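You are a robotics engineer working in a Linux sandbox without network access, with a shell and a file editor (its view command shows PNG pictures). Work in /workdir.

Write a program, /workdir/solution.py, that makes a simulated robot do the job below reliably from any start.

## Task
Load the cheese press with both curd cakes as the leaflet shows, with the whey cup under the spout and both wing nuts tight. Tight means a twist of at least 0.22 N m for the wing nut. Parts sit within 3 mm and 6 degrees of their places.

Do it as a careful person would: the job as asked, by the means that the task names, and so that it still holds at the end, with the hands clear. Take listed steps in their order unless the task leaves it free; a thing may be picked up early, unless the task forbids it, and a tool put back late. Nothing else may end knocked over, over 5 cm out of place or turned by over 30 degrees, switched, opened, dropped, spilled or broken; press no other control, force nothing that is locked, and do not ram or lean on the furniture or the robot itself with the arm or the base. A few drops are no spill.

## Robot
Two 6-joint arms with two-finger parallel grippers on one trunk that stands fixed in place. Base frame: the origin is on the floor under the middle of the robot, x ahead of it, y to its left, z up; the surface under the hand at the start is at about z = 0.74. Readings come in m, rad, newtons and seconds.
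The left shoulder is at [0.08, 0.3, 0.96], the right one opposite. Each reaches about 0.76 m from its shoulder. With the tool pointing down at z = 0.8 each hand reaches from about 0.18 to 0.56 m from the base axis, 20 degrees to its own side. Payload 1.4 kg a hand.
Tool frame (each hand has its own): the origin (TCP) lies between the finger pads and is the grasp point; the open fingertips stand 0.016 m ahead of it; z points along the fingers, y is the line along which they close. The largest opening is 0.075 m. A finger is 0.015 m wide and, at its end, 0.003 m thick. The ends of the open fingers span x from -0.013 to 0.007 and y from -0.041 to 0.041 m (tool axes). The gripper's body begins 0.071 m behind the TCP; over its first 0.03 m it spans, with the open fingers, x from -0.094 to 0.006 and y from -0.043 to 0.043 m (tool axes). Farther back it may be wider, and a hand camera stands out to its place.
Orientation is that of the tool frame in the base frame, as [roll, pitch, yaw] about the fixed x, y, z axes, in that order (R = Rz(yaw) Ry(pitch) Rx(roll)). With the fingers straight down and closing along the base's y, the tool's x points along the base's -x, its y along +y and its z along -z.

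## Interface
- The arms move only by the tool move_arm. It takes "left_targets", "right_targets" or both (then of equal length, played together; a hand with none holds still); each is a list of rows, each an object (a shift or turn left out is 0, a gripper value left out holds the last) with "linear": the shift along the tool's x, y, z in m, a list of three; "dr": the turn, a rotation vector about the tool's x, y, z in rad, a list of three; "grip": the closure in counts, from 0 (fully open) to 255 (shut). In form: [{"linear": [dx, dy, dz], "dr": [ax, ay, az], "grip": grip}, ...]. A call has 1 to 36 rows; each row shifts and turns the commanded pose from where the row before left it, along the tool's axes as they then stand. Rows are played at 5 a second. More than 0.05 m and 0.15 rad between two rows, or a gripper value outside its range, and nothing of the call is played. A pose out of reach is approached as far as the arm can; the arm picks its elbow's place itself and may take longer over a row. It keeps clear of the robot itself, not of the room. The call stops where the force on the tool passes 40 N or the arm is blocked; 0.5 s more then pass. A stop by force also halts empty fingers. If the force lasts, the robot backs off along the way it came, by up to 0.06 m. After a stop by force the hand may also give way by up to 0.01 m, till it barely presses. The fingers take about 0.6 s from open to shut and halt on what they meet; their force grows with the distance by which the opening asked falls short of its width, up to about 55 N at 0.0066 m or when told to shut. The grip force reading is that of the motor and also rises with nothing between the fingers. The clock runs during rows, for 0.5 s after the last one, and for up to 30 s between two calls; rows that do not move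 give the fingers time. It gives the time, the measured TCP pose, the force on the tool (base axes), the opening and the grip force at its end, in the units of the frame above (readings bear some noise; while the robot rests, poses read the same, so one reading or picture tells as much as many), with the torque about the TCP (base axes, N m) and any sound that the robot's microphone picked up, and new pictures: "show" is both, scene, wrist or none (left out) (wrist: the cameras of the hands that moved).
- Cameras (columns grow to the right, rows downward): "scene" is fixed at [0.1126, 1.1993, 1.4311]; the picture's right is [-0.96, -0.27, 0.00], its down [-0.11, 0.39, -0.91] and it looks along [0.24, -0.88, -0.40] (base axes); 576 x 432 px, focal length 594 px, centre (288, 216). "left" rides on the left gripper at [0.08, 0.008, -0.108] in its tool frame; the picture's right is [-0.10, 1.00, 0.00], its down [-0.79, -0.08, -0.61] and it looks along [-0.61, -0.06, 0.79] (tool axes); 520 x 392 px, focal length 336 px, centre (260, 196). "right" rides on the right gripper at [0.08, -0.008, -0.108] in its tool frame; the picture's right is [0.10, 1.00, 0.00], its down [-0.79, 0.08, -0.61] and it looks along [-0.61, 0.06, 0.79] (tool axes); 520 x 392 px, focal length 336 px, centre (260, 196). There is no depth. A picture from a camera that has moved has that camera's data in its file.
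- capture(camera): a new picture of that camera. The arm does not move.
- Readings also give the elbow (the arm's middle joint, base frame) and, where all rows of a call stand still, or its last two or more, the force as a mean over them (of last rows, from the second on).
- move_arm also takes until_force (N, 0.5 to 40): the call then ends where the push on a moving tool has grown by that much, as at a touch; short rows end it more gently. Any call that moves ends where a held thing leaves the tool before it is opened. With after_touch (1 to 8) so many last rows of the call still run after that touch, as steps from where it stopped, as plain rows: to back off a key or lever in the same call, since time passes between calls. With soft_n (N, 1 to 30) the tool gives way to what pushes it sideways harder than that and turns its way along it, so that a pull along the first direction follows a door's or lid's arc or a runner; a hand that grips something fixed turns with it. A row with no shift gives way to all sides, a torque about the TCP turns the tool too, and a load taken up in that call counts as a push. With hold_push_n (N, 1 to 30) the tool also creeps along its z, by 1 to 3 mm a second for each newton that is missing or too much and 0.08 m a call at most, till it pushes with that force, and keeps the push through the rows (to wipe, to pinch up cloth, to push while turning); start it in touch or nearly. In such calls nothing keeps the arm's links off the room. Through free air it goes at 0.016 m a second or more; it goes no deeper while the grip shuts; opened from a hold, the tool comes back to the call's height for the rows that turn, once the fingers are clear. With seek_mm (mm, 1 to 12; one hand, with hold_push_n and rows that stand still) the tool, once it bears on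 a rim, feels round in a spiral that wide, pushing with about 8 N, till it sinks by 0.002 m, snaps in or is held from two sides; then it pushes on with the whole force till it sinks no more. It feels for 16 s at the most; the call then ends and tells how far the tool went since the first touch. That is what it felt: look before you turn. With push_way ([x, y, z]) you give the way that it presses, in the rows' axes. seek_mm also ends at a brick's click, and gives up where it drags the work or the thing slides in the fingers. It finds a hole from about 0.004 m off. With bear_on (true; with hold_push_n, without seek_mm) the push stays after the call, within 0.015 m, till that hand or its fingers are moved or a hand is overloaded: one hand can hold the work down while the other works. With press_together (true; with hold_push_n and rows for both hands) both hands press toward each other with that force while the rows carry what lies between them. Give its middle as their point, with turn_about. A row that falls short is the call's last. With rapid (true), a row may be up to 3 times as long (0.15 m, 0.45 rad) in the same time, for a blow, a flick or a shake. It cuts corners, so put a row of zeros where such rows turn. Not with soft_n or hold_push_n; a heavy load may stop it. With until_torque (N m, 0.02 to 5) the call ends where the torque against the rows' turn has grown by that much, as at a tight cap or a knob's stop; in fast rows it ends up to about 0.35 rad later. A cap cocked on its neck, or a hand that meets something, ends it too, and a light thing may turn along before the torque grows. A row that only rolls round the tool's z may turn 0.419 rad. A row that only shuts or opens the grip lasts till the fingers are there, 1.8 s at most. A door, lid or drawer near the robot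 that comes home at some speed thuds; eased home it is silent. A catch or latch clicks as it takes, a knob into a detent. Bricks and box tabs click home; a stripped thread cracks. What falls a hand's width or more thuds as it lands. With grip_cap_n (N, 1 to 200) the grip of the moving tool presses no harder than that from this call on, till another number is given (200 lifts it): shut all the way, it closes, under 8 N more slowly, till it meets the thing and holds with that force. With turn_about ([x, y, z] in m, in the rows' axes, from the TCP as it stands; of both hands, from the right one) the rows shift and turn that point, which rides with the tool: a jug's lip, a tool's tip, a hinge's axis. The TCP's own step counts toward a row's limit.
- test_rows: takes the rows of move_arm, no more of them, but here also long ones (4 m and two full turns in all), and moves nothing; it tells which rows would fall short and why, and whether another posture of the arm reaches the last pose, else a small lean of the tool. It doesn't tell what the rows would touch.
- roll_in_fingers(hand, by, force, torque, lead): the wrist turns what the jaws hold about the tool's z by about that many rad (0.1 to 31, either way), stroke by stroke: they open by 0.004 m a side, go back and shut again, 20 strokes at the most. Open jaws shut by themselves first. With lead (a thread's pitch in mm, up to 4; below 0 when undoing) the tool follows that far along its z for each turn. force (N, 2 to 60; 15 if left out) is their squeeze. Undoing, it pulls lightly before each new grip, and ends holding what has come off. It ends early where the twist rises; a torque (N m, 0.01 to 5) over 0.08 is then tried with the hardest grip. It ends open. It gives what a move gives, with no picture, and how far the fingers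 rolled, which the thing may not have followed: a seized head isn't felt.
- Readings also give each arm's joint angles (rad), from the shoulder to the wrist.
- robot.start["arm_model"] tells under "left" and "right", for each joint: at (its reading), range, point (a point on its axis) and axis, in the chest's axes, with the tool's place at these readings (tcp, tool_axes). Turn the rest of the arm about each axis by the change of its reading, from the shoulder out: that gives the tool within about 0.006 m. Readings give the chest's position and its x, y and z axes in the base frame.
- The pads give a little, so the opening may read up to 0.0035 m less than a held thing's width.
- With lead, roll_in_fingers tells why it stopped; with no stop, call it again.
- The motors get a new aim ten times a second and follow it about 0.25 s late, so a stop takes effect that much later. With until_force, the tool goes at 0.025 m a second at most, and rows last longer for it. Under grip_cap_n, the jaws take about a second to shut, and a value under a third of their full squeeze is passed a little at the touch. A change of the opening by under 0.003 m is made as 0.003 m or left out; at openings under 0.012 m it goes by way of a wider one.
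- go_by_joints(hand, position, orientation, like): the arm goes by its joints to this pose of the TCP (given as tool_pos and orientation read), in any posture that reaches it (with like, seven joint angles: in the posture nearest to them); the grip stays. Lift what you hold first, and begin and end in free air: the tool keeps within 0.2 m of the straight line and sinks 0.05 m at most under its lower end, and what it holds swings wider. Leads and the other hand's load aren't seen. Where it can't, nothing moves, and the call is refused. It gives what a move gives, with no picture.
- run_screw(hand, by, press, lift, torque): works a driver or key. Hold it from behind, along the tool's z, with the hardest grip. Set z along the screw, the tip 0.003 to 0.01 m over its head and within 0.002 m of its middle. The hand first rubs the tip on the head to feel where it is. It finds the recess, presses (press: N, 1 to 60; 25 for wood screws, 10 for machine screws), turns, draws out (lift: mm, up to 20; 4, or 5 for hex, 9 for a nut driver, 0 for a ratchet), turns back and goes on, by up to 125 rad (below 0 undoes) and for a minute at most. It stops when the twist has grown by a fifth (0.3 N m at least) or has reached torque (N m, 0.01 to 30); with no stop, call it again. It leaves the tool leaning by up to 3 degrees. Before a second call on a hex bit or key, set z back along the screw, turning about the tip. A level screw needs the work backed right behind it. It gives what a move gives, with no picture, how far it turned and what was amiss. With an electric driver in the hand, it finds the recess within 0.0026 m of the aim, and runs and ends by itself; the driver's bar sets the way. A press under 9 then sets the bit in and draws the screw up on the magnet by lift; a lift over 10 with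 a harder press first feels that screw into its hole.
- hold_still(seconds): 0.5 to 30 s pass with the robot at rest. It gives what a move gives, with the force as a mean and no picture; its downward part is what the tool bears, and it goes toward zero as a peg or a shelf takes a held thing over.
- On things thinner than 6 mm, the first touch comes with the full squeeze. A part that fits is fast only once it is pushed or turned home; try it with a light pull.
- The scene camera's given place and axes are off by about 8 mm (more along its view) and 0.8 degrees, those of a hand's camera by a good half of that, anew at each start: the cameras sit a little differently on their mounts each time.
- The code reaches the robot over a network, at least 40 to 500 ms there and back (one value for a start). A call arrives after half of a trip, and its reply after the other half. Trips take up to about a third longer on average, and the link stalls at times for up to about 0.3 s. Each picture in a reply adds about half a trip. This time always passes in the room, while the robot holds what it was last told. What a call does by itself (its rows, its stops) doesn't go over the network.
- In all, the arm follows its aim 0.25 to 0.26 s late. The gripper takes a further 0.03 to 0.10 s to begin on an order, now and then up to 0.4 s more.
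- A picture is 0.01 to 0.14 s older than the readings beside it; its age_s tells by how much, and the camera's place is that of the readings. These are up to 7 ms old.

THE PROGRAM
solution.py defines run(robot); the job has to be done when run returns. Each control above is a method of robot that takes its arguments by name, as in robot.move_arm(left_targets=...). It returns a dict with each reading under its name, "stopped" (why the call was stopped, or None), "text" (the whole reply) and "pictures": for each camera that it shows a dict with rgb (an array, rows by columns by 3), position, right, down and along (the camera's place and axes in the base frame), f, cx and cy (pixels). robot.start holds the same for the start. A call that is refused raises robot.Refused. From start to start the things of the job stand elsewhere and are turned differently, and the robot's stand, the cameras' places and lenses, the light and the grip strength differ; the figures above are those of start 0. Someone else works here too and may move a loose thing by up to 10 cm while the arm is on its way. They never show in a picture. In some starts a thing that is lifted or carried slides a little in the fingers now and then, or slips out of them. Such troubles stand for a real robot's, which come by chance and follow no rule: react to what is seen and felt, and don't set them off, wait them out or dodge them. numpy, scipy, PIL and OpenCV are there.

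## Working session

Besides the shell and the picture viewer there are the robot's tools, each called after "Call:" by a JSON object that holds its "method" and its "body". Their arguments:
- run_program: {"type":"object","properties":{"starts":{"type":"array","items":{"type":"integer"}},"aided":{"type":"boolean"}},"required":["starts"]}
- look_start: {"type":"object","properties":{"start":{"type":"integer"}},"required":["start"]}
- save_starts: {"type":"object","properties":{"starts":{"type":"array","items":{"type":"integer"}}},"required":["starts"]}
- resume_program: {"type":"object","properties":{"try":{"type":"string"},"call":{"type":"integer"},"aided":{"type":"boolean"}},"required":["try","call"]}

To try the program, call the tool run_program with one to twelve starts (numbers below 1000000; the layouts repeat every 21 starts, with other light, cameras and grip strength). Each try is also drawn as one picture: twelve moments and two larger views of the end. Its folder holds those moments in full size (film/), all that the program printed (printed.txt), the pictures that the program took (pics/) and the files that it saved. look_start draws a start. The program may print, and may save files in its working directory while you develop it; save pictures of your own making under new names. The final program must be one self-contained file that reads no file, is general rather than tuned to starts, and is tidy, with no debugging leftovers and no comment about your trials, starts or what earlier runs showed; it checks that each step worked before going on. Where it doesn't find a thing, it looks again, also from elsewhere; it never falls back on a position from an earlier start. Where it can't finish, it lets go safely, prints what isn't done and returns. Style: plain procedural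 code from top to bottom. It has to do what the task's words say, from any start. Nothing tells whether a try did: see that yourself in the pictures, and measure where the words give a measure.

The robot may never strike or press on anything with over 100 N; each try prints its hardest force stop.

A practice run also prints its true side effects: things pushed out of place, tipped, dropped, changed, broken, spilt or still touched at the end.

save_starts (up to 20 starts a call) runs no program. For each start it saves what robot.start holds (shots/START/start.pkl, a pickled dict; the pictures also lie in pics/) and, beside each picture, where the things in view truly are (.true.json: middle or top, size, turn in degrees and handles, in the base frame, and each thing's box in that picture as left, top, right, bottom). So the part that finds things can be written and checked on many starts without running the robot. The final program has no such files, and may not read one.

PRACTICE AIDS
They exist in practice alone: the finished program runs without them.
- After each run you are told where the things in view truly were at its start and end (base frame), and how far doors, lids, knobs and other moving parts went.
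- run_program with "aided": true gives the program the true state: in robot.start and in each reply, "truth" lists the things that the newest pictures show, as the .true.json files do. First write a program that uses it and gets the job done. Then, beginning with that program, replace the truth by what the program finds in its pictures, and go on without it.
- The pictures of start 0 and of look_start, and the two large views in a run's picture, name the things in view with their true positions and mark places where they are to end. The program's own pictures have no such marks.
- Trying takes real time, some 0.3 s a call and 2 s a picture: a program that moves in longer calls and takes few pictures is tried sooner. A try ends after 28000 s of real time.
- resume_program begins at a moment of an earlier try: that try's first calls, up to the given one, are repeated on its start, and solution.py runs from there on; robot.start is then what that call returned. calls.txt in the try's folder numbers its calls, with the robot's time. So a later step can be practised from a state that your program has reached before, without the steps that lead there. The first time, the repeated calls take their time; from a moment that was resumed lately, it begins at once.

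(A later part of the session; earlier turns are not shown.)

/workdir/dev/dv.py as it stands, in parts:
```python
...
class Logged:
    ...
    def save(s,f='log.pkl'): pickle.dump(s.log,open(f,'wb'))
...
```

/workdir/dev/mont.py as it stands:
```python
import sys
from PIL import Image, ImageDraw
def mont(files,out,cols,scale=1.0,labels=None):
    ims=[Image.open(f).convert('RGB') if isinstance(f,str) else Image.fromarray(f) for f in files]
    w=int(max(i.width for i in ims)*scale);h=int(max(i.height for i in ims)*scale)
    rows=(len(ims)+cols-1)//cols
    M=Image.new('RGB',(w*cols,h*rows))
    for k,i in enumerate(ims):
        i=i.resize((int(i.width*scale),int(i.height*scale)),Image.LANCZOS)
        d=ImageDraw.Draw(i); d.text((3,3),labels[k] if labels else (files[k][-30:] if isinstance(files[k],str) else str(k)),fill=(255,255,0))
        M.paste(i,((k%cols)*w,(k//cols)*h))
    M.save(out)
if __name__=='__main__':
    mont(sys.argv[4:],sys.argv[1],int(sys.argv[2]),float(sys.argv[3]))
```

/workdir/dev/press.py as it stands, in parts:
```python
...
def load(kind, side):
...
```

```bash
cd /workdir; for s in 200 201 202 203 204 205; do echo "== $s"; grep -E "grip \(0.0[45][0-9]*, 5|TAKE|TROUBLE|holds|Mishap" runs/042_start$s/trace.txt | cut -c1-190 | head -48; done
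```

```text
== 200
[46 t=96 w=125]  TAKE cake r 0.6 w51 l25 h90 cake est [ 352.3 -124.2  774.5] yaw 0.0 tilt 0.0 | true [ 360. -122.  774.] yaw -72.0 tilt 0
[55 t=137 w=154]  grip (0.049999999999999996, 5) -> 0.049 0.6
[56 t=138 w=156]  grip (0.0445, 5) -> 0.0378 15.5
[56 t=138 w=156]  TROUBLE the fingers missed the cake < insist take shut_on
[61 t=149 w=167]  TAKE cake r 0.6 w51 l26 h-29 cake est [ 351.7 -124.   774.1] yaw -0.1 tilt 1.3 | true [ 360. -122.  774.] yaw -73.0 tilt 0
[74 t=180 w=191]  grip (0.049999999999999996, 5) -> 0.0486 0.6
[75 t=182 w=193]  grip (0.0445, 5) -> 0.0446 2.1
[77 t=185 w=198]  TAKEN cake est [ 352.6 -122.6  799.3] yaw -0.4 tilt 1.2 | true [ 361. -122.  800.] yaw -73.0 tilt 0
[79 t=194 w=207]  grip (0.0445, 5) -> 0.0446 2.8
[79 t=194 w=207] holds True
[86 t=208 w=224]  TAKE cake r 0.6 w51 l25 h-40 cake est [ 376.3 -203.8  774.6] yaw 0.1 tilt 0.0 | true [ 385. -202.  774.] yaw -72.0 tilt 0
[99 t=240 w=248]  grip (0.049999999999999996, 5) -> 0.0488 0.5
[100 t=242 w=249]  grip (0.0445, 5) -> 0.0435 3.8
[102 t=244 w=254]  TAKEN cake est [ 376.7 -204.3  799. ] yaw -0.5 tilt 0.4 | true [ 385. -203.  799.] yaw -73.0 tilt 0
[104 t=252 w=262]  grip (0.0445, 5) -> 0.0435 4.7
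[104 t=252 w=262] holds True
== 201
[46 t=81 w=117]  TAKE cake r 0.6 w51 l20 h90 cake est [ 331.3 -127.4  774.5] yaw 0.0 tilt 0.0 | true [ 335. -125.  774.] yaw -58.0 tilt 0
[56 t=122 w=146]  grip (0.049999999999999996, 5) -> 0.049 0.2
[57 t=123 w=147]  grip (0.0445, 5) -> 0.0445 2.8
[59 t=126 w=151]  TAKEN cake est [ 331.2 -126.   798.9] yaw -1.6 tilt 0.3 | true [ 336. -125.  799.] yaw -57.0 tilt 0
[61 t=131 w=156]  grip (0.0445, 5) -> 0.0445 3.6
[61 t=131 w=156] holds True
[68 t=143 w=171]  TAKE cake r 0.6 w51 l30 h-39 cake est [ 375.9 -196.5  774.5] yaw 0.6 tilt 0.0 | true [ 381. -196.  774.] yaw -58.0 tilt 0
[79 t=167 w=190]  grip (0.049999999999999996, 5) -> 0.0479 0.9
[80 t=169 w=192]  grip (0.0445, 5) -> 0.0452 3.6
[82 t=171 w=196]  TAKEN cake est [ 378.5 -195.8  800.5] yaw 0.6 tilt 0.6 | true [ 382. -195.  801.] yaw -57.0 tilt 1
[84 t=178 w=203]  grip (0.0445, 5) -> 0.0448 3.9
[84 t=178 w=203] holds True
== 202
[46 t=77 w=109]  TAKE cake r 0.7 w51 l20 h80 cake est [ 337.8 -256.4  774.5] yaw 0.0 tilt 0.0 | true [ 345. -257.  774.] yaw -113.0 tilt 0
[56 t=115 w=137]  grip (0.049999999999999996, 5) -> 0.0492 0.7
[57 t=117 w=139]  grip (0.0445, 5) -> 0.0437 3.8
[59 t=120 w=143]  TAKEN cake est [ 337.  -256.5  798.3] yaw -1.6 tilt 0.4 | true [ 345. -257.  798.] yaw -111.0 tilt 0
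[61 t=126 w=150]  grip (0.0445, 5) -> 0.0437 3.9
[61 t=126 w=150] holds True
[68 t=138 w=165]  TAKE cake r 0.6 w51 l30 h80 cake est [ 370.8 -179.3  774.5] yaw 0.0 tilt 0.0 | true [ 377. -180.  774.] yaw -113.0 tilt 0
[81 t=163 w=185]  grip (0.049999999999999996, 5) -> 0.05 0.4
[82 t=165 w=187]  grip (0.0445, 5) -> 0.0444 3.3
[84 t=167 w=190]  TAKEN cake est [ 371.5 -178.6  800.2] yaw 0.6 tilt 0.3 | true [ 379. -179.  800.] yaw -112.0 tilt 0
[86 t=173 w=196]  grip (0.0445, 5) -> 0.0444 3.4
[86 t=173 w=196] holds True
== 203
[46 t=80 w=114]  TAKE cake r 0.6 w51 l30 h-40 cake est [ 430.7 -210.   774.5] yaw -0.0 tilt 0.0 | true [ 420. -209.  774.] yaw -80.0 tilt 0
[57 t=120 w=142]  grip (0.049999999999999996, 5) -> 0.0502 0.1
[58 t=122 w=145]  grip (0.0445, 5) -> 0.0444 3.8
[60 t=124 w=148]  TAKEN cake est [ 432.9 -209.1  800.9] yaw -0.6 tilt 0.6 | true [ 421. -209.  800.] yaw -80.0 tilt 0
[62 t=133 w=156]  grip (0.0445, 5) -> 0.0444 3.9
[62 t=133 w=156] holds True
[70 t=146 w=172]  TAKE cake r 0.6 w51 l30 h50 cake est [ 446.  -292.7  774.5] yaw -0.1 tilt 0.0 | true [ 434. -292.  774.] yaw -80.0 tilt 0
[80 t=167 w=189]  grip (0.049999999999999996, 5) -> 0.0497 0.6
[81 t=169 w=191]  grip (0.0445, 5) -> 0.0444 4.1
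[82 t=170 w=193]  TROUBLE the right arm stopped in row 3 (right hand): the held thing left the tool; the commanded pose is now the measured one < insist take rise follow play
[83 t=171 w=194]  grip (0.0445, 5) -> 0.0444 4.3
[92 t=194 w=226]  TAKE cake l 0.6 w51 l29 h19 cake est [391.6  91.1 762.6] yaw -11.0 tilt 0.7 | true [381.  92. 762.] yaw -90.0 tilt 0
[103 t=220 w=246]  grip (0.049999999999999996, 5) -> 0.0492 0.5
[104 t=221 w=248]  grip (0.0445, 5) -> 0.0446 3.5
[106 t=224 w=251]  TAKEN cake est [391.4  90.4 786.5] yaw -10.7 tilt 0.7 | true [381.  92. 785.] yaw -90.0 tilt 0
[108 t=230 w=257]  grip (0.0445, 5) -> 0.0446 4.2
[108 t=230 w=257] holds True
== 204
[46 t=75 w=109]  TAKE cake r 0.6 w51 l25 h80 cake est [ 347.1 -231.   774.5] yaw -0.0 tilt 0.0 | true [ 360. -228.  774.] yaw -94.0 tilt 0
[56 t=113 w=136]  grip (0.049999999999999996, 5) -> 0.0501 0.8
[57 t=114 w=138]  grip (0.0445, 5) -> 0.0448 4.1
[59 t=117 w=142]  TAKEN cake est [ 346.2 -230.3  799.3] yaw -1.9 tilt 3.4 | true [ 360. -228.  798.] yaw -93.0 tilt 0
[61 t=123 w=148]  grip (0.0445, 5) -> 0.0448 3.4
[61 t=123 w=148] holds True
[68 t=134 w=162]  TAKE cake r 0.6 w51 l30 h90 cake est [ 353.  -145.6  774.5] yaw 0.1 tilt 0.0 | true [ 366. -144.  774.] yaw -94.0 tilt 0
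[81 t=158 w=181]  grip (0.049999999999999996, 5) -> 0.049 1.0
[82 t=159 w=182]  grip (0.0445, 5) -> 0.0431 5.4
[84 t=161 w=186]  TAKEN cake est [ 353.4 -145.3  798.3] yaw -0.0 tilt 0.6 | true [ 367. -143.  798.] yaw -94.0 tilt 0
[86 t=167 w=191]  grip (0.0445, 5) -> 0.0431 5.1
[86 t=167 w=191] holds True
== 205
[46 t=81 w=115]  TAKE cake r 0.6 w51 l30 h50 cake est [ 431.4 -318.7  774.5] yaw -0.0 tilt 0.0 | true [ 440. -314.  774.] yaw -93.0 tilt 0
[55 t=118 w=142]  grip (0.049999999999999996, 5) -> 0.0492 0.7
[56 t=120 w=144]  grip (0.0445, 5) -> 0.0448 3.8
[58 t=122 w=148]  TAKEN cake est [ 431.3 -318.   800.3] yaw 0.8 tilt 0.4 | true [ 440. -314.  800.] yaw -94.0 tilt 0
[60 t=129 w=156]  grip (0.0445, 5) -> 0.0448 3.5
[60 t=129 w=156] holds True
[64 t=137 w=167]  TROUBLE the right arm stopped in row 9 (right hand): the held thing left the tool; the commanded pose is now the measured one < insist set_down follow play
[65 t=138 w=168]  grip (0.0445, 5) -> 0.0448 3.4
[72 t=155 w=194]  TROUBLE the right arm stopped in row 8 (right hand): the held thing left the tool; the commanded pose is now the measured one < insist empty_hands set_down follow play
[73 t=156 w=195]  grip (0.0445, 5) -> 0.0448 3.8
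[76 t=166 w=212]  TROUBLE the right arm stopped in row 5 (right hand): the held thing left the tool; the commanded pose is now the measured one < insist empty_hands set_down travel follow pl
[77 t=168 w=213]  grip (0.0445, 5) -> 0.0448 3.5
[78 t=169 w=215]  TROUBLE the right arm stopped in row 6 (right hand): the held thing left the tool; the commanded pose is now the measured one < insist empty_hands rise follow play
[79 t=171 w=216]  grip (0.0445, 5) -> 0.0448 3.4
[80 t=174 w=219]  TROUBLE the right arm stopped in row 10 (right hand): the held thing left the tool; the commanded pose is now the measured one < insist empty_hands rise follow play
[81 t=175 w=220]  grip (0.0445, 5) -> 0.0448 2.6
[82 t=176 w=222]  TROUBLE the right arm stopped in row 4 (right hand): the held thing left the tool; the commanded pose is now the measured one < insist empty_hands rise follow play
[83 t=177 w=223]  grip (0.0445, 5) -> 0.0448 3.6
[89 t=193 w=245]  TROUBLE the right arm stopped in row 8 (right hand): the held thing left the tool; the commanded pose is now the measured one < insist empty_hands set_down follow play
[90 t=195 w=246]  grip (0.0445, 5) -> 0.0448 2.9
[96 t=210 w=266]  TROUBLE the right arm stopped in row 8 (right hand): the held thing left the tool; the commanded pose is now the measured one < insist empty_hands set_down follow play
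[97 t=211 w=267]  grip (0.0445, 5) -> 0.0448 3.3
[104 t=228 w=289]  TROUBLE the right arm stopped in row 8 (right hand): the held thing left the tool; the commanded pose is now the measured one < insist empty_hands set_down follow play
[105 t=230 w=291]  grip (0.0445, 5) -> 0.0448 3.3
[111 t=245 w=313]  TROUBLE the right arm stopped in row 7 (right hand): the held thing left the tool; the commanded pose is now the measured one < insist empty_hands set_down follow play
[112 t=246 w=314]  grip (0.0445, 5) -> 0.0448 3.2
[117 t=259 w=335]  TROUBLE the right arm stopped in row 5 (right hand): the held thing left the tool; the commanded pose is now the measured one < insist empty_hands set_down settle follow p
[118 t=260 w=336]  grip (0.0445, 5) -> 0.044 0.2
[123 t=274 w=349]  TAKE cake r 0.6 w51 l25 h81 cake est [331.8  -1.5 762.5] yaw 50.8 tilt 0.0 | true [341.   5. 762.] yaw -44.0 tilt 0
[135 t=302 w=373]  grip (0.049999999999999996, 5) -> 0.05 0.6
[136 t=304 w=375]  grip (0.0445, 5) -> 0.044 0.0
[136 t=304 w=375]  TROUBLE the fingers missed the cake < insist take shut_on
[141 t=312 w=386]  TAKE cake r 0.6 w51 l28 h96 cake est [332.   -0.3 762.5] yaw 50.8 tilt 3.0 | true [341.   5. 762.] yaw -43.0 tilt 0
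[153 t=338 w=407]  grip (0.049999999999999996, 5) -> 0.0488 0.0
[154 t=339 w=408]  grip (0.0445, 5) -> 0.0428 3.8
[156 t=341 w=411]  TAKEN cake est [331.1  -1.1 789.4] yaw 48.2 tilt 3.4 | true [340.   5. 788.] yaw -43.0 tilt 0
[158 t=346 w=416]  grip (0.0445, 5) -> 0.0428 3.2
[158 t=346 w=416] holds True
[165 t=358 w=433]  TAKE cake r 0.6 w51 l25 h50 cake est [ 436.  -234.   774.5] yaw 0.0 tilt 0.0 | true [ 445. -230.  774.] yaw -93.0 tilt 0
[175 t=379 w=451]  grip (0.049999999999999996, 5) -> 0.0488 0.4
[176 t=381 w=453]  grip (0.0445, 5) -> 0.0436 4.0
[178 t=383 w=456]  TAKEN cake est [ 435.8 -234.8  798.4] yaw 0.6 tilt 0.1 | true [ 444. -230.  798.] yaw -94.0 tilt 0
[180 t=389 w=460]  grip (0.0445, 5) -> 0.0436 4.9
[180 t=389 w=460] holds True
```

```bash
cd /workdir; diff dev/src_v7/80_handle.py dev/src/80_handle.py | head -60; grep -n "cake=" dev/src_v7/70_plan.py dev/src_v6/70_plan.py; grep -h -E "grip \(.*, (5|6|4|4.5|5.5)\) " runs/039_*/trace.txt runs/035_*/trace.txt | awk '{print $5,$6,$8,$9}' | sort | tr '\n' ';'
```

```text
14a15,20
> def shut(arm, way):
>     """Shut the fingers, on soft food only to a set opening; tells whether they press on something."""
>     set_grip(arm, way.width - way.squeeze if way.squeeze else 0, way.force)
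>     return arm.opening > 0.6 * way.width and (world.reading[arm.name + '_grasp_force'] > 0.8 or not way.squeeze)
> 
> 
18,19c24,26
<     set_grip(arm, 0, way.force)
<     if abs(arm.opening - way.width + max(way.squeeze, 0.001)) > 0.004:
---
>     if not shut(arm, way) or abs(arm.opening - way.width + max(way.squeeze, 0.001)) > way.doubt:
>         loosen(thing, TUMBLED)
>         thing.lost = True
22c29
<     arm.way = way
---
>     arm.way = way if arm.opening < way.width + 0.004 else Record(**{**vars(way), 'width': arm.opening})
62a70
>         thing.lost = True
79c87,92
<     settle(arm, thing.pose @ plan.grip @ frame(PAD), frame(PAD), 0.001, (1, 1, 1, 0.04, 0.04, 0.04), 5)
---
>     goal, weights = thing.pose @ plan.grip @ frame(PAD), (1, 1, 1, 0.04, 0.04, 0.04)
>     settle(arm, goal, frame(PAD), 0.001, weights, 5)
>     if plan.way.shy:
>         set_grip(arm, plan.way.width + 0.007)
>         gap = carry(goal @ frame(-PAD), hand_skin(arm.opening))[:, 2].min() - carry(thing.pose, thing.shape.skin)[:, 2].min()
>         settle(arm, shifted(goal, -min(gap + 0.001, 0.009) * UP), frame(PAD), 0.001, weights, 3, free=False)
120c133
<     """Hold the camera near the top of a rod."""
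---
>     """Hold the camera near the top of a rod, if the other hand leaves room for it."""
122,124c135,138
<     travel(arm, reachable(arm, [leaning(top + (-away * np.cos(heading), -away * np.sin(heading), 0.05), heading, lean)
<                                 for heading in -arm.side * np.radians([70, 60, 50, 40]) for lean in (0.6, 0.75)
<                                 for away in (0.06, 0.09, 0.12)]))
---
>     poses = [leaning(top + (-away * np.cos(heading), -away * np.sin(heading), 0.05), heading, lean)
>              for aways in ((0.06, 0.09, 0.12), (0.16, 0.2)) for heading in -arm.side * np.radians([70, 60, 50, 40])
>              for lean in (0.6, 0.75) for away in aways]
>     travel(arm, reachable(arm, poses + [around_shoulder(arm, *REST)]))
151c165
<                                   turns=ANY[::2], rod=side)
---
>                                   tilt=0.2, turns=ANY[::2], rod=side)
dev/src_v7/70_plan.py:20:    cake=[hold((0, 0, 0.035), 0.051, 3, squeeze=0.005)],
dev/src_v7/70_plan.py:27:           for kind, length in dict(cup=0.044, mould=0.070, cake=0.045).items() for way in HOLDS[kind]}
dev/src_v6/70_plan.py:20:    cake=[hold((0, 0, 0.035), 0.051, 3, squeeze=0.005)],grep: runs/035_*/trace.txt: No such file or directory
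```

```bash
cd /workdir; for f in runs/03*/trace.txt runs/02*/trace.txt; do grep -H -E "grip \([0-9.]+, 3\)" $f | sed -e 's/runs.//' -e 's/.trace.txt:/ /' | awk '{printf "%s %s %s%s %s %s | ", $1,$2,$6,$7,$9,$10} END{if(NR)print ""}'; done | cut -c1-330; grep -l "broken" runs/*/* 2>/dev/null | head -20; ls runs/042_start200; grep -n "" runs/042_start200/calls.txt | sed -n '53,60p' | cut -c1-400
```

```text
032_start21 [193 (0.049999999999999996,3) 0.0493 0.4 | 032_start21 [194 (0,3) 0.0457 3.5 | 032_start21 [221 (0.049999999999999996,3) 0.049 0.2 | 032_start21 [222 (0,3) 0.0443 4.3 | 
032_start22 [224 (0.049999999999999996,3) 0.0493 0.9 | 032_start22 [225 (0,3) 0.0457 2.9 | 032_start22 [250 (0.049999999999999996,3) 0.049 0.7 | 032_start22 [251 (0,3) 0.0432 5.3 | 
032_start23 [196 (0.049999999999999996,3) 0.0493 0.7 | 032_start23 [197 (0,3) 0.0451 3.7 | 032_start23 [234 (0.049999999999999996,3) 0.05 0.5 | 032_start23 [235 (0,3) 0.0458 2.5 | 
032_start25 [196 (0.049999999999999996,3) 0.0502 0.3 | 032_start25 [197 (0,3) 0.0461 2.0 | 032_start25 [201 (0,3) 0.0111 0.0 | 
032_start26 [319 (0.049999999999999996,3) 0.0494 0.8 | 032_start26 [320 (0,3) 0.046 2.6 | 032_start26 [350 (0.049999999999999996,3) 0.0491 0.2 | 032_start26 [351 (0,3) 0.0447 3.6 | 
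032_start27 [188 (0.049999999999999996,3) 0.0491 0.7 | 032_start27 [189 (0,3) 0.0448 3.5 | 032_start27 [217 (0.049999999999999996,3) 0.0489 0.8 | 032_start27 [218 (0,3) 0.0448 3.6 | 
032_start35 [270 (0.049999999999999996,3) 0.0492 0.5 | 032_start35 [271 (0,3) 0.0439 3.7 | 032_start35 [295 (0.049999999999999996,3) 0.0492 0.8 | 032_start35 [296 (0,3) 0.0456 3.3 | 
033_start28 [206 (0.049999999999999996,3) 0.05 0.5 | 033_start28 [207 (0,3) 0.0443 4.4 | 033_start28 [233 (0.049999999999999996,3) 0.0493 0.9 | 033_start28 [234 (0,3) 0.0421 7.5 | 
033_start29 [176 (0.049999999999999996,3) 0.0502 0.5 | 033_start29 [177 (0,3) 0.0455 2.7 | 033_start29 [205 (0.049999999999999996,3) 0.0487 0.2 | 033_start29 [206 (0,3) 0.0449 3.5 | 
033_start30 [188 (0.049999999999999996,3) 0.0504 0.0 | 033_start30 [189 (0,3) 0.0447 13.5 | 033_start30 [237 (0.049999999999999996,3) 0.0486 1.1 | 033_start30 [238 (0,3) 0.0447 3.7 | 
033_start31 [225 (0.049999999999999996,3) 0.0491 0.2 | 033_start31 [226 (0,3) 0.0444 11.2 | 033_start31 [251 (0.049999999999999996,3) 0.05 0.8 | 033_start31 [252 (0,3) 0.0451 3.7 | 
033_start32 [168 (0.049999999999999996,3) 0.0504 0.7 | 033_start32 [169 (0,3) 0.0455 2.9 | 033_start32 [197 (0.049999999999999996,3) 0.0486 0.3 | 033_start32 [198 (0,3) 0.043 5.6 | 
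033_start33 [179 (0.049999999999999996,3) 0.049 0.4 | 033_start33 [180 (0,3) 0.0435 4.6 | 033_start33 [204 (0.049999999999999996,3) 0.0498 0.4 | 033_start33 [205 (0,3) 0.0454 2.8 | 
033_start34 [169 (0.049999999999999996,3) 0.0491 0.9 | 033_start34 [170 (0,3) 0.0456 3.2 | 033_start34 [202 (0.049999999999999996,3) 0.0486 1.3 | 033_start34 [203 (0,3) 0.0452 3.1 | 
033_start37 [176 (0.049999999999999996,3) 0.049 1.2 | 033_start37 [177 (0,3) 0.0448 3.4 | 033_start37 [203 (0.049999999999999996,3) 0.049 0.7 | 033_start37 [204 (0,3) 0.0439 4.3 | 
033_start56 [192 (0.049999999999999996,3) 0.05 0.3 | 033_start56 [193 (0,3) 0.0408 16.0 | 033_start56 [205 (0.049999999999999996,3) 0.0493 0.2 | 033_start56 [206 (0,3) 0.0452 1.8 | 033_start56 [243 (0.049999999999999996,3) 0.0493 0.4 | 033_start56 [244 (0,3) 0.0442 4.3 | 
034_start38 [407 (0.049999999999999996,3) 0.051 0.2 | 034_start38 [408 (0,3) 0.0426 8.3 | 034_start38 [435 (0.049999999999999996,3) 0.0493 0.4 | 034_start38 [436 (0,3) 0.0442 3.8 | 
034_start39 [214 (0.049999999999999996,3) 0.0491 0.7 | 034_start39 [215 (0,3) 0.0448 3.6 | 034_start39 [243 (0.049999999999999996,3) 0.05 0.4 | 034_start39 [244 (0,3) 0.0462 1.9 | 
034_start40 [216 (0.049999999999999996,3) 0.0502 0.2 | 034_start40 [217 (0,3) 0.0451 2.9 | 034_start40 [243 (0.049999999999999996,3) 0.0502 0.3 | 034_start40 [244 (0,3) 0.0448 3.5 | 
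036_start49 [187 (0.049999999999999996,3) 0.049 0.1 | 036_start49 [188 (0,3) 0.0443 4.5 | 036_start49 [218 (0.049999999999999996,3) 0.0493 0.4 | 036_start49 [219 (0,3) 0.0443 4.0 | 
037_start104 [178 (0.049999999999999996,3) 0.0501 0.5 | 037_start104 [179 (0,3) 0.0456 3.0 | 037_start104 [184 (0,3) 0.0 18.2 | 037_start104 [205 (0.049999999999999996,3) 0.0501 0.9 | 037_start104 [206 (0,3) 0.0459 2.9 | 037_start104 [226 (0.049999999999999996,3) 0.05 0.4 | 037_start104 [227 (0,3) 0.0463 2.7 | 037_start104 [232 
037_start105 [217 (0.049999999999999996,3) 0.0502 0.6 | 037_start105 [218 (0,3) 0.0458 3.0 | 037_start105 [224 (0,3) 0.0 16.7 | 037_start105 [237 (0.049999999999999996,3) 0.049 0.5 | 037_start105 [238 (0,3) 0.0426 5.5 | 037_start105 [244 (0,3) 0.0 20.5 | 
037_start106 [211 (0.049999999999999996,3) 0.0509 0.1 | 037_start106 [212 (0,3) 0.0466 2.1 | 037_start106 [239 (0.049999999999999996,3) 0.0486 0.8 | 037_start106 [240 (0,3) 0.0433 4.4 | 
037_start107 [181 (0.049999999999999996,3) 0.0493 0.9 | 037_start107 [182 (0,3) 0.0462 2.9 | 037_start107 [209 (0.049999999999999996,3) 0.0479 1.3 | 037_start107 [210 (0,3) 0.0442 3.8 | 
037_start109 [192 (0.049999999999999996,3) 0.0492 0.6 | 037_start109 [193 (0,3) 0.0451 3.1 | 037_start109 [217 (0.049999999999999996,3) 0.0503 0.7 | 037_start109 [218 (0,3) 0.0451 3.8 | 
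037_start110 [183 (0.049999999999999996,3) 0.0491 0.4 | 037_start110 [184 (0,3) 0.0437 4.0 | 037_start110 [216 (0.049999999999999996,3) 0.0488 0.6 | 037_start110 [217 (0,3) 0.0433 4.8 | 
037_start46 [173 (0.049999999999999996,3) 0.05 0.7 | 037_start46 [174 (0,3) 0.0452 3.2 | 037_start46 [205 (0.049999999999999996,3) 0.0492 0.5 | 037_start46 [206 (0,3) 0.0444 4.1 | 
039_start109 [176 (0.049999999999999996,3) 0.0492 0.3 | 039_start109 [177 (0,3) 0.0455 3.3 | 039_start109 [202 (0.049999999999999996,3) 0.0488 0.8 | 039_start109 [203 (0,3) 0.0451 3.6 | 
039_start200 [173 (0.049999999999999996,3) 0.0492 0.8 | 039_start200 [174 (0,3) 0.0445 3.4 | 039_start200 [200 (0.049999999999999996,3) 0.0486 0.4 | 039_start200 [201 (0,3) 0.0412 20.4 | 039_start200 [212 (0.049999999999999996,3) 0.0502 0.2 | 039_start200 [213 (0,3) 0.0454 2.8 | 
039_start201 [165 (0.049999999999999996,3) 0.049 1.0 | 039_start201 [166 (0,3) 0.046 2.3 | 039_start201 [192 (0.049999999999999996,3) 0.0498 0.6 | 039_start201 [193 (0,3) 0.0437 4.5 | 
039_start202 [215 (0.049999999999999996,3) 0.0492 0.2 | 039_start202 [216 (0,3) 0.0422 6.3 | 039_start202 [241 (0.049999999999999996,3) 0.0492 0.6 | 039_start202 [242 (0,3) 0.0448 4.1 | 
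039_start203 [211 (0.049999999999999996,3) 0.0502 0.5 | 039_start203 [212 (0,3) 0.0458 2.4 | 039_start203 [245 (0.049999999999999996,3) 0.049 1.6 | 039_start203 [246 (0,3) 0.0446 3.8 | 
039_start204 [211 (0.049999999999999996,3) 0.049 1.4 | 039_start204 [212 (0,3) 0.0434 4.9 | 039_start204 [244 (0.049999999999999996,3) 0.0487 1.1 | 039_start204 [245 (0,3) 0.0445 3.6 | 
039_start205 [189 (0.049999999999999996,3) 0.0492 0.4 | 039_start205 [190 (0,3) 0.0448 3.2 | 039_start205 [219 (0.049999999999999996,3) 0.0496 0.1 | 039_start205 [220 (0,3) 0.0448 3.4 | 
039_start206 [175 (0.049999999999999996,3) 0.0491 0.5 | 039_start206 [176 (0,3) 0.0458 1.3 | 039_start206 [206 (0.049999999999999996,3) 0.0486 0.7 | 039_start206 [207 (0,3) 0.0442 4.3 | 
039_start207 [178 (0.049999999999999996,3) 0.0491 0.6 | 039_start207 [179 (0,3) 0.0418 8.2 | 039_start207 [193 (0.049999999999999996,3) 0.0502 0.0 | 039_start207 [194 (0,3) 0.0451 3.2 | 039_start207 [225 (0.049999999999999996,3) 0.0493 0.4 | 039_start207 [226 (0,3) 0.0458 3.0 | 
039_start208 [264 (0.049999999999999996,3) 0.049 0.6 | 039_start208 [265 (0,3) 0.0431 5.9 | 039_start208 [296 (0.049999999999999996,3) 0.049 0.7 | 039_start208 [297 (0,3) 0.044 4.3 | 
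039_start46 [182 (0.049999999999999996,3) 0.05 0.1 | 039_start46 [183 (0,3) 0.0432 4.6 | 039_start46 [218 (0.049999999999999996,3) 0.0492 0.5 | 039_start46 [219 (0,3) 0.046 3.1 | 
calls.txt
ck_00.pkl
ck_01.pkl
ck_02.pkl
film
film.png
log.pkl
ov
pics
printed.txt
solution.py
trace.txt
53:53 131.4 s capture
54:54 133.9 s move_arm
55:55 136.7 s move_arm
56:56 138.4 s move_arm
57:57 140.2 s move_arm
58:58 143.1 s move_arm
59:59 144.9 s move_arm
60:60 148.8 s move_arm
```

```bash
cd /workdir; sed -n 1,80p dev/dv.py | cut -c1-220
```

```text
# development helpers
import sys,pickle,time; sys.path.insert(0,'/workdir/dev')
import press as P
from press import *
from mont import mont
np.set_printoptions(precision=2,suppress=True,linewidth=170)
def init(start):
    world.__dict__.clear(); begin(Record(start=start))
def dots(rgb,sets,s=2,box=None):
    im=cv2.resize(np.ascontiguousarray(np.clip(rgb,0,255).astype(np.uint8)),None,fx=s,fy=s,interpolation=cv2.INTER_CUBIC)
    for uv,col in sets:
        for u,v in uv:
            if abs(u)<2000 and abs(v)<2000: cv2.circle(im,(int(((u+.5)*s-.5)*16),int(((v+.5)*s-.5)*16)),14,col,-1,cv2.LINE_AA,4)
    return im if box is None else im[box[1]*s:box[3]*s,box[0]*s:box[2]*s]
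def overlay_sets(view):
    sets=[]
    for t in world.things:
        seen=inv(camera_of(view))@place_of(t);p,w=visible_edges(view,t.shape,seen,blockers(view,t))
        sets.append((project(view,carry(seen,p)),(0,255,0) if t.holder else (255,0,0)))
    for sh,at in hand_parts(view.opening)[:2]:
        sets.append((project(view,carry(inv(mount_of(view.arm))@at,sh.points[::3])),(255,255,0)))
    return sets
def overlay(view,s=2): return dots(view.image,overlay_sets(view),s)

# ---- logging robot
import os,json
class Logged:
    def __init__(s,robot,calls=0):
        s._r=robot;s.start=robot.start;s.Refused=robot.Refused;s.n=calls;s.log=[('start',{},s._slim(robot.start))];s.t0=time.time()
    def _slim(s,d):
        d=dict(d)
        if d.get('pictures'): d['pictures']={k:{**v,'rgb':None} for k,v in d['pictures'].items()}
        return d
    def __getattr__(s,name):
        f=getattr(s._r,name)
        def call(**kw):
            d=f(**kw);s.n+=1;s.log.append((name,kw,s._slim(d)))
            if d.get('truth'): world.truth=d['truth']
            return d
        return call
    def save(s,f='log.pkl'): pickle.dump(s.log,open(f,'wb'))
class _L:
    def __init__(s,out): s.out=out
    def write(s,x):
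        if s.out or 'runs/' not in os.getcwd(): sys.stdout.write(x)
        if 'runs/' in os.getcwd(): open('trace.txt','a').write(x)
    def flush(s): sys.stdout.flush()
LOG,BOTH=_L(0),_L(1)
def say(*a):
    r=getattr(world,'robot',None)
    print(f"[{getattr(r,'n',0)} t={world.reading.get('time',0):.0f} w={time.time()-getattr(r,'t0',time.time()):.0f}]",*a,flush=True,file=LOG if a and str(a[0]).startswith(' ') or a[0]=='CHECKPOINT' else BOTH)
def checkpoint(name):
    pickle.dump(dict({k:v for k,v in world.__dict__.items() if k not in('robot','view')},calls=world.robot.n),open(f'ck_{name}.pkl','wb'));say('CHECKPOINT',name)
def restore(robot,f):
    d=pickle.load(open(f,'rb'));world.__dict__.clear();world.__dict__.update(d);world.robot=Logged(robot,d['calls'])
    for a in world.arms:
        if a.held: a.held.shape=Record(**{**vars(SHAPES[a.held.kind]),'squeeze':a.held.shape.squeeze})
    for t in world.things:
        if not t.holder: t.shape=SHAPES[t.kind]
        if np.shape(getattr(t,'source',None))!=(3,): t.source=t.pose[:3,3]
        if not hasattr(t,'tried'): t.tried=[];t.unsure=False
    if not hasattr(world,'placed'):
        world.placed={(t.kind,0 if t.kind in('cup','pan') else int(np.sign(on_press(t)[1,3]))):t for t in world.things if t.done and t.kind!='bar'}
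def savepic(im,name):
    os.makedirs('ov',exist_ok=True);cv2.imwrite(f'ov/{world.robot.n:04d}_{name}.jpg',im[...,::-1],[1,90])

NAMES={'whey pan':'pan','cheese mould':'mould','curd cake':'cake','wooden follower':'follower','pressure bar':'bar','whey cup':'cup','wing nut':'nut','curd board':'board'}
def true_pose(t):
    k=NAMES[t['name']];yaw=np.radians(t['yaw']+90*(k=='pan'));p=upright(*t['centre'][:2],t['foot_top_z'][0],yaw)
    return k,(p@frame((0.0155,0,0)) if k=='pan' else p)
def nearest_truth(thing):
    c=[true_pose(t)+(t,) for t in getattr(world,'truth',[]) if NAMES.get(t['name'])==thing.kind]
    return min(c,key=lambda x:norm(x[1][:3,3]-place_of(thing)[:3,3]))[2] if c else None
def tell(thing):
    t=nearest_truth(thing);p=place_of(thing);c=carry(p,((thing.shape.low+thing.shape.high)/2)[None])[0]
    return f"{thing.kind} est {(c*1e3).round(1)} yaw {np.degrees(yaw_of(p)):.1f} tilt {np.degrees(tilt_of(p)):.1f}"+(f" | true {np.array(t['centre'])*1e3} yaw {t['yaw']} tilt {t['tilt']}" if t else '')
def wrap(name,after=None,before=None):
    f=getattr(P,name)
    def g(*a,**k):
        n=getattr(world.robot,'n',0)
```

```bash
cd /workdir; cat > dev/t_cake.py <<'E'
import pickle,glob,sys,numpy as np
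for run,n in [('042_start200',56),('039_start200',201),('033_start56',193),('033_start30',189),('033_start31',226),('039_start207',179),('042_start201',57),('042_start205',136),('042_start205',64)]:
    L=pickle.load(open(f'runs/{run}/log.pkl','rb'))
    print('==',run,n)
    for k in range(n-1,n+2):
        name,kw,d=L[k]
        rows=kw.get('right_targets') or kw.get('left_targets') or []
        print(k,name,len(rows),[r.get('grip') for r in rows if 'grip' in r],kw.get('grip_cap_n'),'dt %.2f'%(d['time']-L[k-1][2]['time']),d['right_grip_width'],d['right_grasp_force'],d['stopped'],np.round(d['right_contact_force'],1))
    print(L[n][2]['text'][:330].replace('\n',' | '))
E
python3 dev/t_cake.py
```

```text
== 042_start200 56
55 move_arm 3 [85] 5 dt 2.80 0.049 0.6 None [1.3 0.5 1.7]
56 move_arm 3 [104] 5 dt 1.70 0.0378 15.5 stopped in row 3 (right hand): the held thing left the tool; the commanded pose is now the measured one [1.1 1.1 0.2]
57 move_arm 3 [51] 200 dt 1.80 0.0595 0.1 None [ 0.4 -0.8  0.1]
time: 138.4 | left_tool_pos: [0.3606, 0.3112, 0.9805] | left_orientation: [-3.117, 0.295, -3.054] | left_contact_force: [-0.1, 0.4, -0.3] | left_mean force: [-0.18, -0.12, -0.3] | left_wrist_torque: [0.02, -0.01, 0.02] | left_grip_width: 0.075 | left_grasp_force: 0.1 | left_joint angles: [-0.051, 0.002, 0.0, 1.812, 1.031, 1.559, 0.037] | left_elb
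== 039_start200 201
200 move_arm 3 [85] 3 dt 2.80 0.0486 0.4 None [-0.5  0.4 -0.4]
201 move_arm 3 [255] 3 dt 2.70 0.0412 20.4 None [-0.3  0.4  0. ]
202 move_arm 3 [51] 200 dt 1.50 0.06 0.1 None [-0.4 -0.1 -0.2]
time: 454.9 | left_tool_pos: [0.3679, 0.3159, 0.9794] | left_orientation: [-3.122, 0.295, -3.054] | left_contact_force: [0.7, 0.7, 0.2] | left_mean force: [0.36, 0.25, -0.09] | left_wrist_torque: [-0.01, 0.0, 0.01] | left_grip_width: 0.0695 | left_grasp_force: 0.1 | left_joint angles: [-0.061, 0.03, 0.0, 1.787, 1.028, 1.56, 0.024] | left_elbow: [
== 033_start56 193
192 move_arm 3 [85] 3 dt 2.50 0.05 0.3 None [ 0.6 -0.4  0. ]
193 move_arm 3 [255] 3 dt 2.10 0.0408 16.0 None [-0.1 -0.6 -0.6]
194 move_arm 3 [51] 200 dt 1.70 0.0602 0.1 None [ 0.1 -0.1 -0.7]
time: 412.1 | left_tool_pos: [0.3532, 0.3144, 0.9788] | left_orientation: [3.124, 0.276, -3.074] | left_contact_force: [0.4, -0.9, -0.3] | left_mean force: [-0.28, 0.15, -0.51] | left_wrist_torque: [0.02, -0.02, -0.04] | left_grip_width: 0.0694 | left_grasp_force: 0.0 | left_joint angles: [-0.038, -0.007, 0.0, 1.826, 1.047, 1.597, 0.03] | left_el
== 033_start30 189
188 move_arm 3 [85] 3 dt 2.20 0.0504 0.0 None [ 1.1 -0.4  0. ]
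189 move_arm 3 [255] 3 dt 2.10 0.0447 13.5 None [0.9 0.  1.7]
190 move_arm 8 [] None dt 2.30 0.0423 6.1 None [-0.8  0.  -2.3]
time: 379.7 | left_tool_pos: [0.3721, 0.3101, 0.9839] | left_orientation: [-3.117, 0.353, -2.979] | left_contact_force: [0.0, 0.1, 0.1] | left_mean force: [-0.52, 0.03, -0.69] | left_wrist_torque: [0.01, 0.02, 0.0] | left_grip_width: 0.0693 | left_grasp_force: 0.0 | left_joint angles: [-0.038, -0.007, 0.0, 1.817, 0.979, 1.59, 0.115] | left_elbow:
== 033_start31 226
225 move_arm 3 [85] 3 dt 2.70 0.0491 0.2 None [-1.7  0.3 -0.2]
226 move_arm 3 [255] 3 dt 1.90 0.0444 11.2 None [-0.7 -0.6  1.4]
227 move_arm 8 [] None dt 2.20 0.043 5.4 None [-0.1  0.1 -1.8]
time: 429.9 | left_tool_pos: [0.3662, 0.3123, 0.9843] | left_orientation: [3.136, 0.337, -3.016] | left_contact_force: [0.4, 0.6, 0.2] | left_mean force: [0.34, 0.22, 0.25] | left_wrist_torque: [-0.03, 0.05, -0.05] | left_grip_width: 0.0689 | left_grasp_force: 0.1 | left_joint angles: [-0.033, -0.014, 0.0, 1.819, 1.0, 1.606, 0.087] | left_elbow: 
== 039_start207 179
178 move_arm 3 [85] 3 dt 2.40 0.0491 0.6 None [ 0.   0.1 -0.7]
179 move_arm 3 [255] 3 dt 2.20 0.0418 8.2 None [-1.5 -0.3  1.4]
180 move_arm 3 [51] 200 dt 1.40 0.0598 0.0 None [-0.5  0.5  0.6]
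time: 334.7 | left_tool_pos: [0.3614, 0.3155, 0.9822] | left_orientation: [3.108, 0.331, -3.117] | left_contact_force: [0.4, -0.6, -1.0] | left_mean force: [0.25, -0.11, 0.09] | left_wrist_torque: [0.01, 0.03, 0.03] | left_grip_width: 0.0695 | left_grasp_force: 0.1 | left_joint angles: [-0.033, -0.026, 0.0, 1.838, 0.998, 1.6, -0.009] | left_elbow
== 042_start201 57
56 move_arm 3 [85] 5 dt 2.50 0.049 0.2 None [ 1.1 -0.9  0.4]
57 move_arm 3 [104] 5 dt 1.70 0.0445 2.8 stopped in row 3 (right hand): the held thing left the tool; the commanded pose is now the measured one [ 0.1 -0.2  1.1]
58 move_arm 8 [] None dt 2.30 0.0445 3.8 None [ 0.6  1.2 -2.2]
time: 123.2 | left_tool_pos: [0.359, 0.3149, 0.9788] | left_orientation: [3.142, 0.288, -3.077] | left_contact_force: [0.2, -0.2, -0.6] | left_mean force: [0.01, 0.27, 0.02] | left_wrist_torque: [0.0, 0.01, -0.02] | left_grip_width: 0.0749 | left_grasp_force: 0.0 | left_joint angles: [-0.049, 0.005, 0.0, 1.815, 1.035, 1.574, 0.014] | left_elbow: 
== 042_start205 136
135 move_arm 3 [85] 5 dt 2.50 0.05 0.6 None [ 0.1 -0.2  0.1]
136 move_arm 3 [104] 5 dt 1.70 0.044 0.0 stopped in row 3 (right hand): the held thing left the tool; the commanded pose is now the measured one [-1.6 -0.8 -0.8]
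137 move_arm 3 [51] 200 dt 1.30 0.06 0.0 None [-0.2  0.  -0.1]
time: 303.8 | left_tool_pos: [0.3679, 0.3242, 0.9846] | left_orientation: [3.07, 0.36, -3.138] | left_contact_force: [1.2, -0.3, -0.5] | left_mean force: [0.61, -0.01, 0.17] | left_wrist_torque: [0.02, 0.0, 0.05] | left_grip_width: 0.0752 | left_grasp_force: 0.0 | left_joint angles: [-0.042, -0.028, 0.0, 1.836, 0.972, 1.63, -0.035] | left_elbow: 
== 042_start205 64Traceback (most recent call last):
  File "/workdir/dev/t_cake.py", line 8, in <module>
    print(k,name,len(rows),[r.get('grip') for r in rows if 'grip' in r],kw.get('grip_cap_n'),'dt %.2f'%(d['time']-L[k-1][2]['time']),d['right_grip_width'],d['right_grasp_force'],d['stopped'],np.round(d['right_contact_force'],1))
                                                                                                                  ~~~~~~~~~^^^^^^^^
KeyError: 'time'
```

```bash
cd /workdir; cat > dev/t_grips.py <<'E'
import pickle,glob,sys,numpy as np
out=[]
for f in sorted(glob.glob('runs/0[34]*/log.pkl')):
    try: L=pickle.load(open(f,'rb'))
    except Exception as e: continue
    for k in range(1,len(L)):
        name,kw,d=L[k]
        for s in ('left','right'):
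            rows=kw.get(s+'_targets') or []
            g=[r['grip'] for r in rows if 'grip' in r]
            if g and s+'_grip_width' in L[k-1][2]:
                out.append((f[5:-8],k,g[0],kw.get('grip_cap_n'),L[k-1][2][s+'_grip_width'],d[s+'_grip_width'],d[s+'_grasp_force'],d['time']-L[k-1][2]['time']))
pickle.dump(out,open('dev/grips.pkl','wb'))
for cap in (200,3,5):
  for sense in (1,-1):
    e=np.array([(o[5]-0.075*(1-o[2]/255),o[4]-o[5],o[7]) for o in out if o[3]==cap and 0<o[2]<255 and sense*(o[4]-0.075*(1-o[2]/255))>0.002])
    if len(e): print(cap,'closing' if sense>0 else 'opening',len(e),np.percentile(e[:,0]*1e3,[0,1,10,50,90,99,100]).round(1))
E
python3 dev/t_grips.py
```

```text
200 closing 204 [-0.5 -0.5 -0.3  0.1  0.3  0.4  0.5]
200 opening 1166 [-0.8 -0.6 -0.4  0.   0.4  0.5  0.7]
3 closing 80 [-2.1 -1.5 -1.3 -0.8  0.2  0.9  1. ]
5 closing 32 [-6.6 -5.2 -1.4 -0.8  0.2  0.7  0.8]
```

```bash
cd /workdir; cat > solution.py <<'E'
import numpy as np
def run(robot):
    def grip(o,cap):
        d=robot.move_arm(right_targets=[dict(grip=int(round(255*(1-o/0.075)))),{'linear':[0,0,0]},{'linear':[0,0,0]}],grip_cap_n=cap)
        return '%.1f/%.1f%s'%(d['right_grip_width']*1e3,d['right_grasp_force'],'S' if d['stopped'] else '')
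    def wig():
        d=robot.move_arm(right_targets=[{'linear':[0,0,0.0002*(-1)**k]} for k in range(8)])
        return '%.1f/%.1f%s'%(d['right_grip_width']*1e3,d['right_grasp_force'],'S' if d['stopped'] else '')
    for cap,o in ((3,0.0445),(2,0.0445),(2.5,0.044)):
        out=[]
        for k in range(22):
            grip(0.056,200)
            out.append(' '.join([grip(o,200),grip(0,cap),wig()]))
        print(cap,o,' | '.join(out))
    grip(0.06,200)
E
```

```text
(no output)
```

Call:
{"method": "resume_program", "body": {"try": "042_start201", "call": 55, "aided": true}}

```text
start 201: the program ran to its end; ended at 552 s after 265 calls; force stops 0; side effects: none; picture: runs/043_start201/film.png
truly, at the start (base frame, m): whey pan middle [0.592, 0.277, 0.749], turned -73.0 degrees; cheese mould middle [0.35, 0.266, 0.775], turned -94.0 degrees; curd cake middle [0.335, -0.125, 0.774], turned -58.0 degrees; wooden follower middle [0.538, -0.162, 0.767], turned -104.0 degrees; cheese mould middle [0.446, 0.267, 0.775], turned -114.0 degrees; curd cake middle [0.381, -0.196, 0.774], turned -58.0 degrees; wooden follower middle [0.547, -0.267, 0.767], turned -104.0 degrees; pressure bar middle [0.591, -0.398, 0.748], turned 0.0 degrees; whey cup middle [0.529, 0.465, 0.762], turned -106.0 degrees; wing nut middle [0.419, -0.484, 0.751], turned -65.0 degrees; wing nut middle [0.469, -0.472, 0.751], turned -107.0 degrees; curd board middle [0.358, -0.16, 0.746], turned -58.0 degrees; press leaflet middle [0.736, -0.125, 0.873], turned -99.0 degrees
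truly, at the end (base frame, m): whey pan middle [0.592, 0.277, 0.749], turned -73.0 degrees; cheese mould middle [0.35, 0.266, 0.775], turned -94.0 degrees; curd cake middle [0.338, -0.119, 0.774], turned -56.0 degrees; wooden follower middle [0.538, -0.162, 0.767], turned -104.0 degrees; cheese mould middle [0.446, 0.267, 0.775], turned -114.0 degrees; curd cake middle [0.381, -0.195, 0.774], turned -58.0 degrees; wooden follower middle [0.547, -0.267, 0.767], turned -104.0 degrees; pressure bar middle [0.591, -0.398, 0.748], turned 0.0 degrees; whey cup middle [0.529, 0.465, 0.762], turned -106.0 degrees; wing nut middle [0.419, -0.484, 0.751], turned -65.0 degrees; wing nut middle [0.469, -0.472, 0.751], turned -107.0 degrees; curd board middle [0.358, -0.16, 0.746], turned -58.0 degrees; press leaflet middle [0.736, -0.125, 0.873], turned -99.0 degrees
3 0.0445 44.8/3.3 44.8/3.1 44.8/3.4 | 44.1/3.8S 44.1/3.7 44.1/4.2 | 44.5/2.8 44.5/3.0 44.5/3.1 | 44.5/0.1S 41.4/4.5 41.4/4.9 | 44.5/1.4 43.3/2.6 43.3/2.6 | 44.8/2.1 40.3/6.8 40.3/6.6 | 44.5/1.7S 40.7/1.3 40.7/5.6 | 44.1/2.1S 44.1/2.1 44.1/1.9 | 44.5/1.7S 41.0/5.2 41.0/5.0 | 44.5/2.4S 42.6/3.4 42.6/3.1 | 42.9/2.5S 42.9/2.6 42.9/2.4 | 44.5/1.0S 41.0/2.7 41.4/4.5 | 44.8/1.4 41.4/4.6 41.4/4.3 | 44.8/1.8 39.9/7.6 39.9/7.0 | 43.7/2.0S 43.7/2.6 43.7/2.5 | 44.1/2.2S 44.1/1.8 44.1/1.9 | 44.5/2.1S 42.9/2.9 42.9/2.8 | 44.5/1.9S 41.0/5.2 41.0/5.2 | 44.5/1.6S 40.7/5.6 40.7/5.1 | 43.7/2.9S 43.7/2.1 43.7/2.4 | 42.9/2.9S 42.9/2.9 42.9/2.6 | 44.5/2.2S 41.4/4.8 41.4/4.8
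2 0.0445 44.5/1.1 44.5/2.1 44.5/1.7 | 43.3/2.7S 43.3/2.8 43.3/2.4 | 44.5/1.6S 44.5/1.9 44.5/1.7 | 41.8/4.6S 42.6/4.0 42.6/3.1 | 44.8/0.9 44.8/1.7 44.8/1.5 | 43.7/2.5S 43.7/2.0 43.7/2.5 | 43.7/2.2S 43.7/1.9 43.7/2.0 | 43.7/1.8S 43.7/2.2 43.7/1.9 | 43.3/3.1S 43.3/2.5 43.3/2.6 | 44.5/1.7 44.5/1.6 44.5/1.8 | 42.9/3.0S 42.9/2.8 42.9/3.1 | 44.5/2.1S 44.5/1.2 44.5/1.8 | 44.8/1.7 44.8/1.7 44.8/1.6 | 43.7/2.6S 43.7/2.8 43.7/2.7 | 42.9/2.7S 42.9/2.3 42.9/2.5 | 44.5/2.4S 44.5/1.5 44.5/1.3 | 44.8/1.3 44.8/1.4 44.8/1.0 | 43.7/2.5S 43.7/2.4 43.7/2.2 | 42.9/2.4S 42.9/2.7 42.9/3.3 | 44.5/1.7S 44.5/1.2 44.5/2.2 | 44.8/1.6 44.8/1.4 44.8/1.9 | 44.1/2.5S 44.1/2.1 44.1/2.1
2.5 0.044 44.5/1.6 44.5/1.3 44.5/1.7 | 43.7/2.4S 43.7/1.9 43.7/2.7 | 44.1/1.9S 44.1/1.9 44.1/1.8 | 41.4/5.2S 39.1/8.0 40.3/6.4 | 44.5/1.5 44.5/1.5 44.5/1.7 | 43.7/2.6S 43.7/2.6 43.7/2.4 | 43.7/2.6S 43.7/2.5 43.7/2.2 | 44.1/2.0S 44.1/2.8 44.1/2.3 | 44.5/1.7 44.5/1.9 44.5/2.1 | 43.7/2.0S 43.7/2.6 43.7/2.5 | 44.1/1.7S 44.1/2.3 44.1/2.2 | 44.5/1.6S 44.5/1.6 44.5/2.1 | 42.9/2.9S 42.9/3.0 42.9/3.0 | 44.1/2.3S 44.1/1.3 44.1/2.0 | 42.6/3.2S 42.6/3.5 42.6/3.1 | 44.1/1.6S 44.1/2.0 44.1/2.0 | 44.5/1.2 44.5/1.8 44.5/2.1 | 42.9/2.9S 42.9/3.0 42.9/2.3 | 44.5/1.2 44.5/1.8 44.5/1.9 | 44.1/2.3S 44.1/1.7 44.1/2.3 | 44.5/1.5 44.5/1.9 44.5/1.9 | 43.7/2.3S 43.7/2.4 43.7/2.3
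```

```bash
cd /workdir; cat > solution.py <<'E'
import numpy as np
def run(robot):
    def grip(o,cap):
        d=robot.move_arm(right_targets=[dict(grip=int(round(255*(1-o/0.075)))),{'linear':[0,0,0]},{'linear':[0,0,0]}],grip_cap_n=cap)
        return d
    res={}
    modes=[(0.071,3),(0.071,2),(0.055,3),(0.055,2),(0.055,1),(0.051,2),(0.051,1)]
    for k in range(45):
        for pre,cap in modes:
            if pre<0.055: grip(0.058,200)
            grip(pre,200);a=grip(0,cap);d=robot.hold_still(seconds=0.6)
            res.setdefault((pre,cap),[]).append((d['right_grip_width']*1e3,d['right_grasp_force'],a['right_grasp_force'],bool(a['stopped']),a['right_grip_width']*1e3))
    for m,v in res.items():
        v=np.array(v,float)
        print(m,'open',np.sort(v[:,0])[[0,1,2,4,22,40,44]].round(1),'force',np.sort(v[:,1])[[0,2,22,40,42,43,44]],'peak',v[:,2].max(),'stops',v[:,3].sum())
    print([round(x[0],1) for x in res[modes[0]]])
    np.save('res.npy',np.array(list(res.values()),float))
    grip(0.06,200)
E
```

```text
(no output)
```

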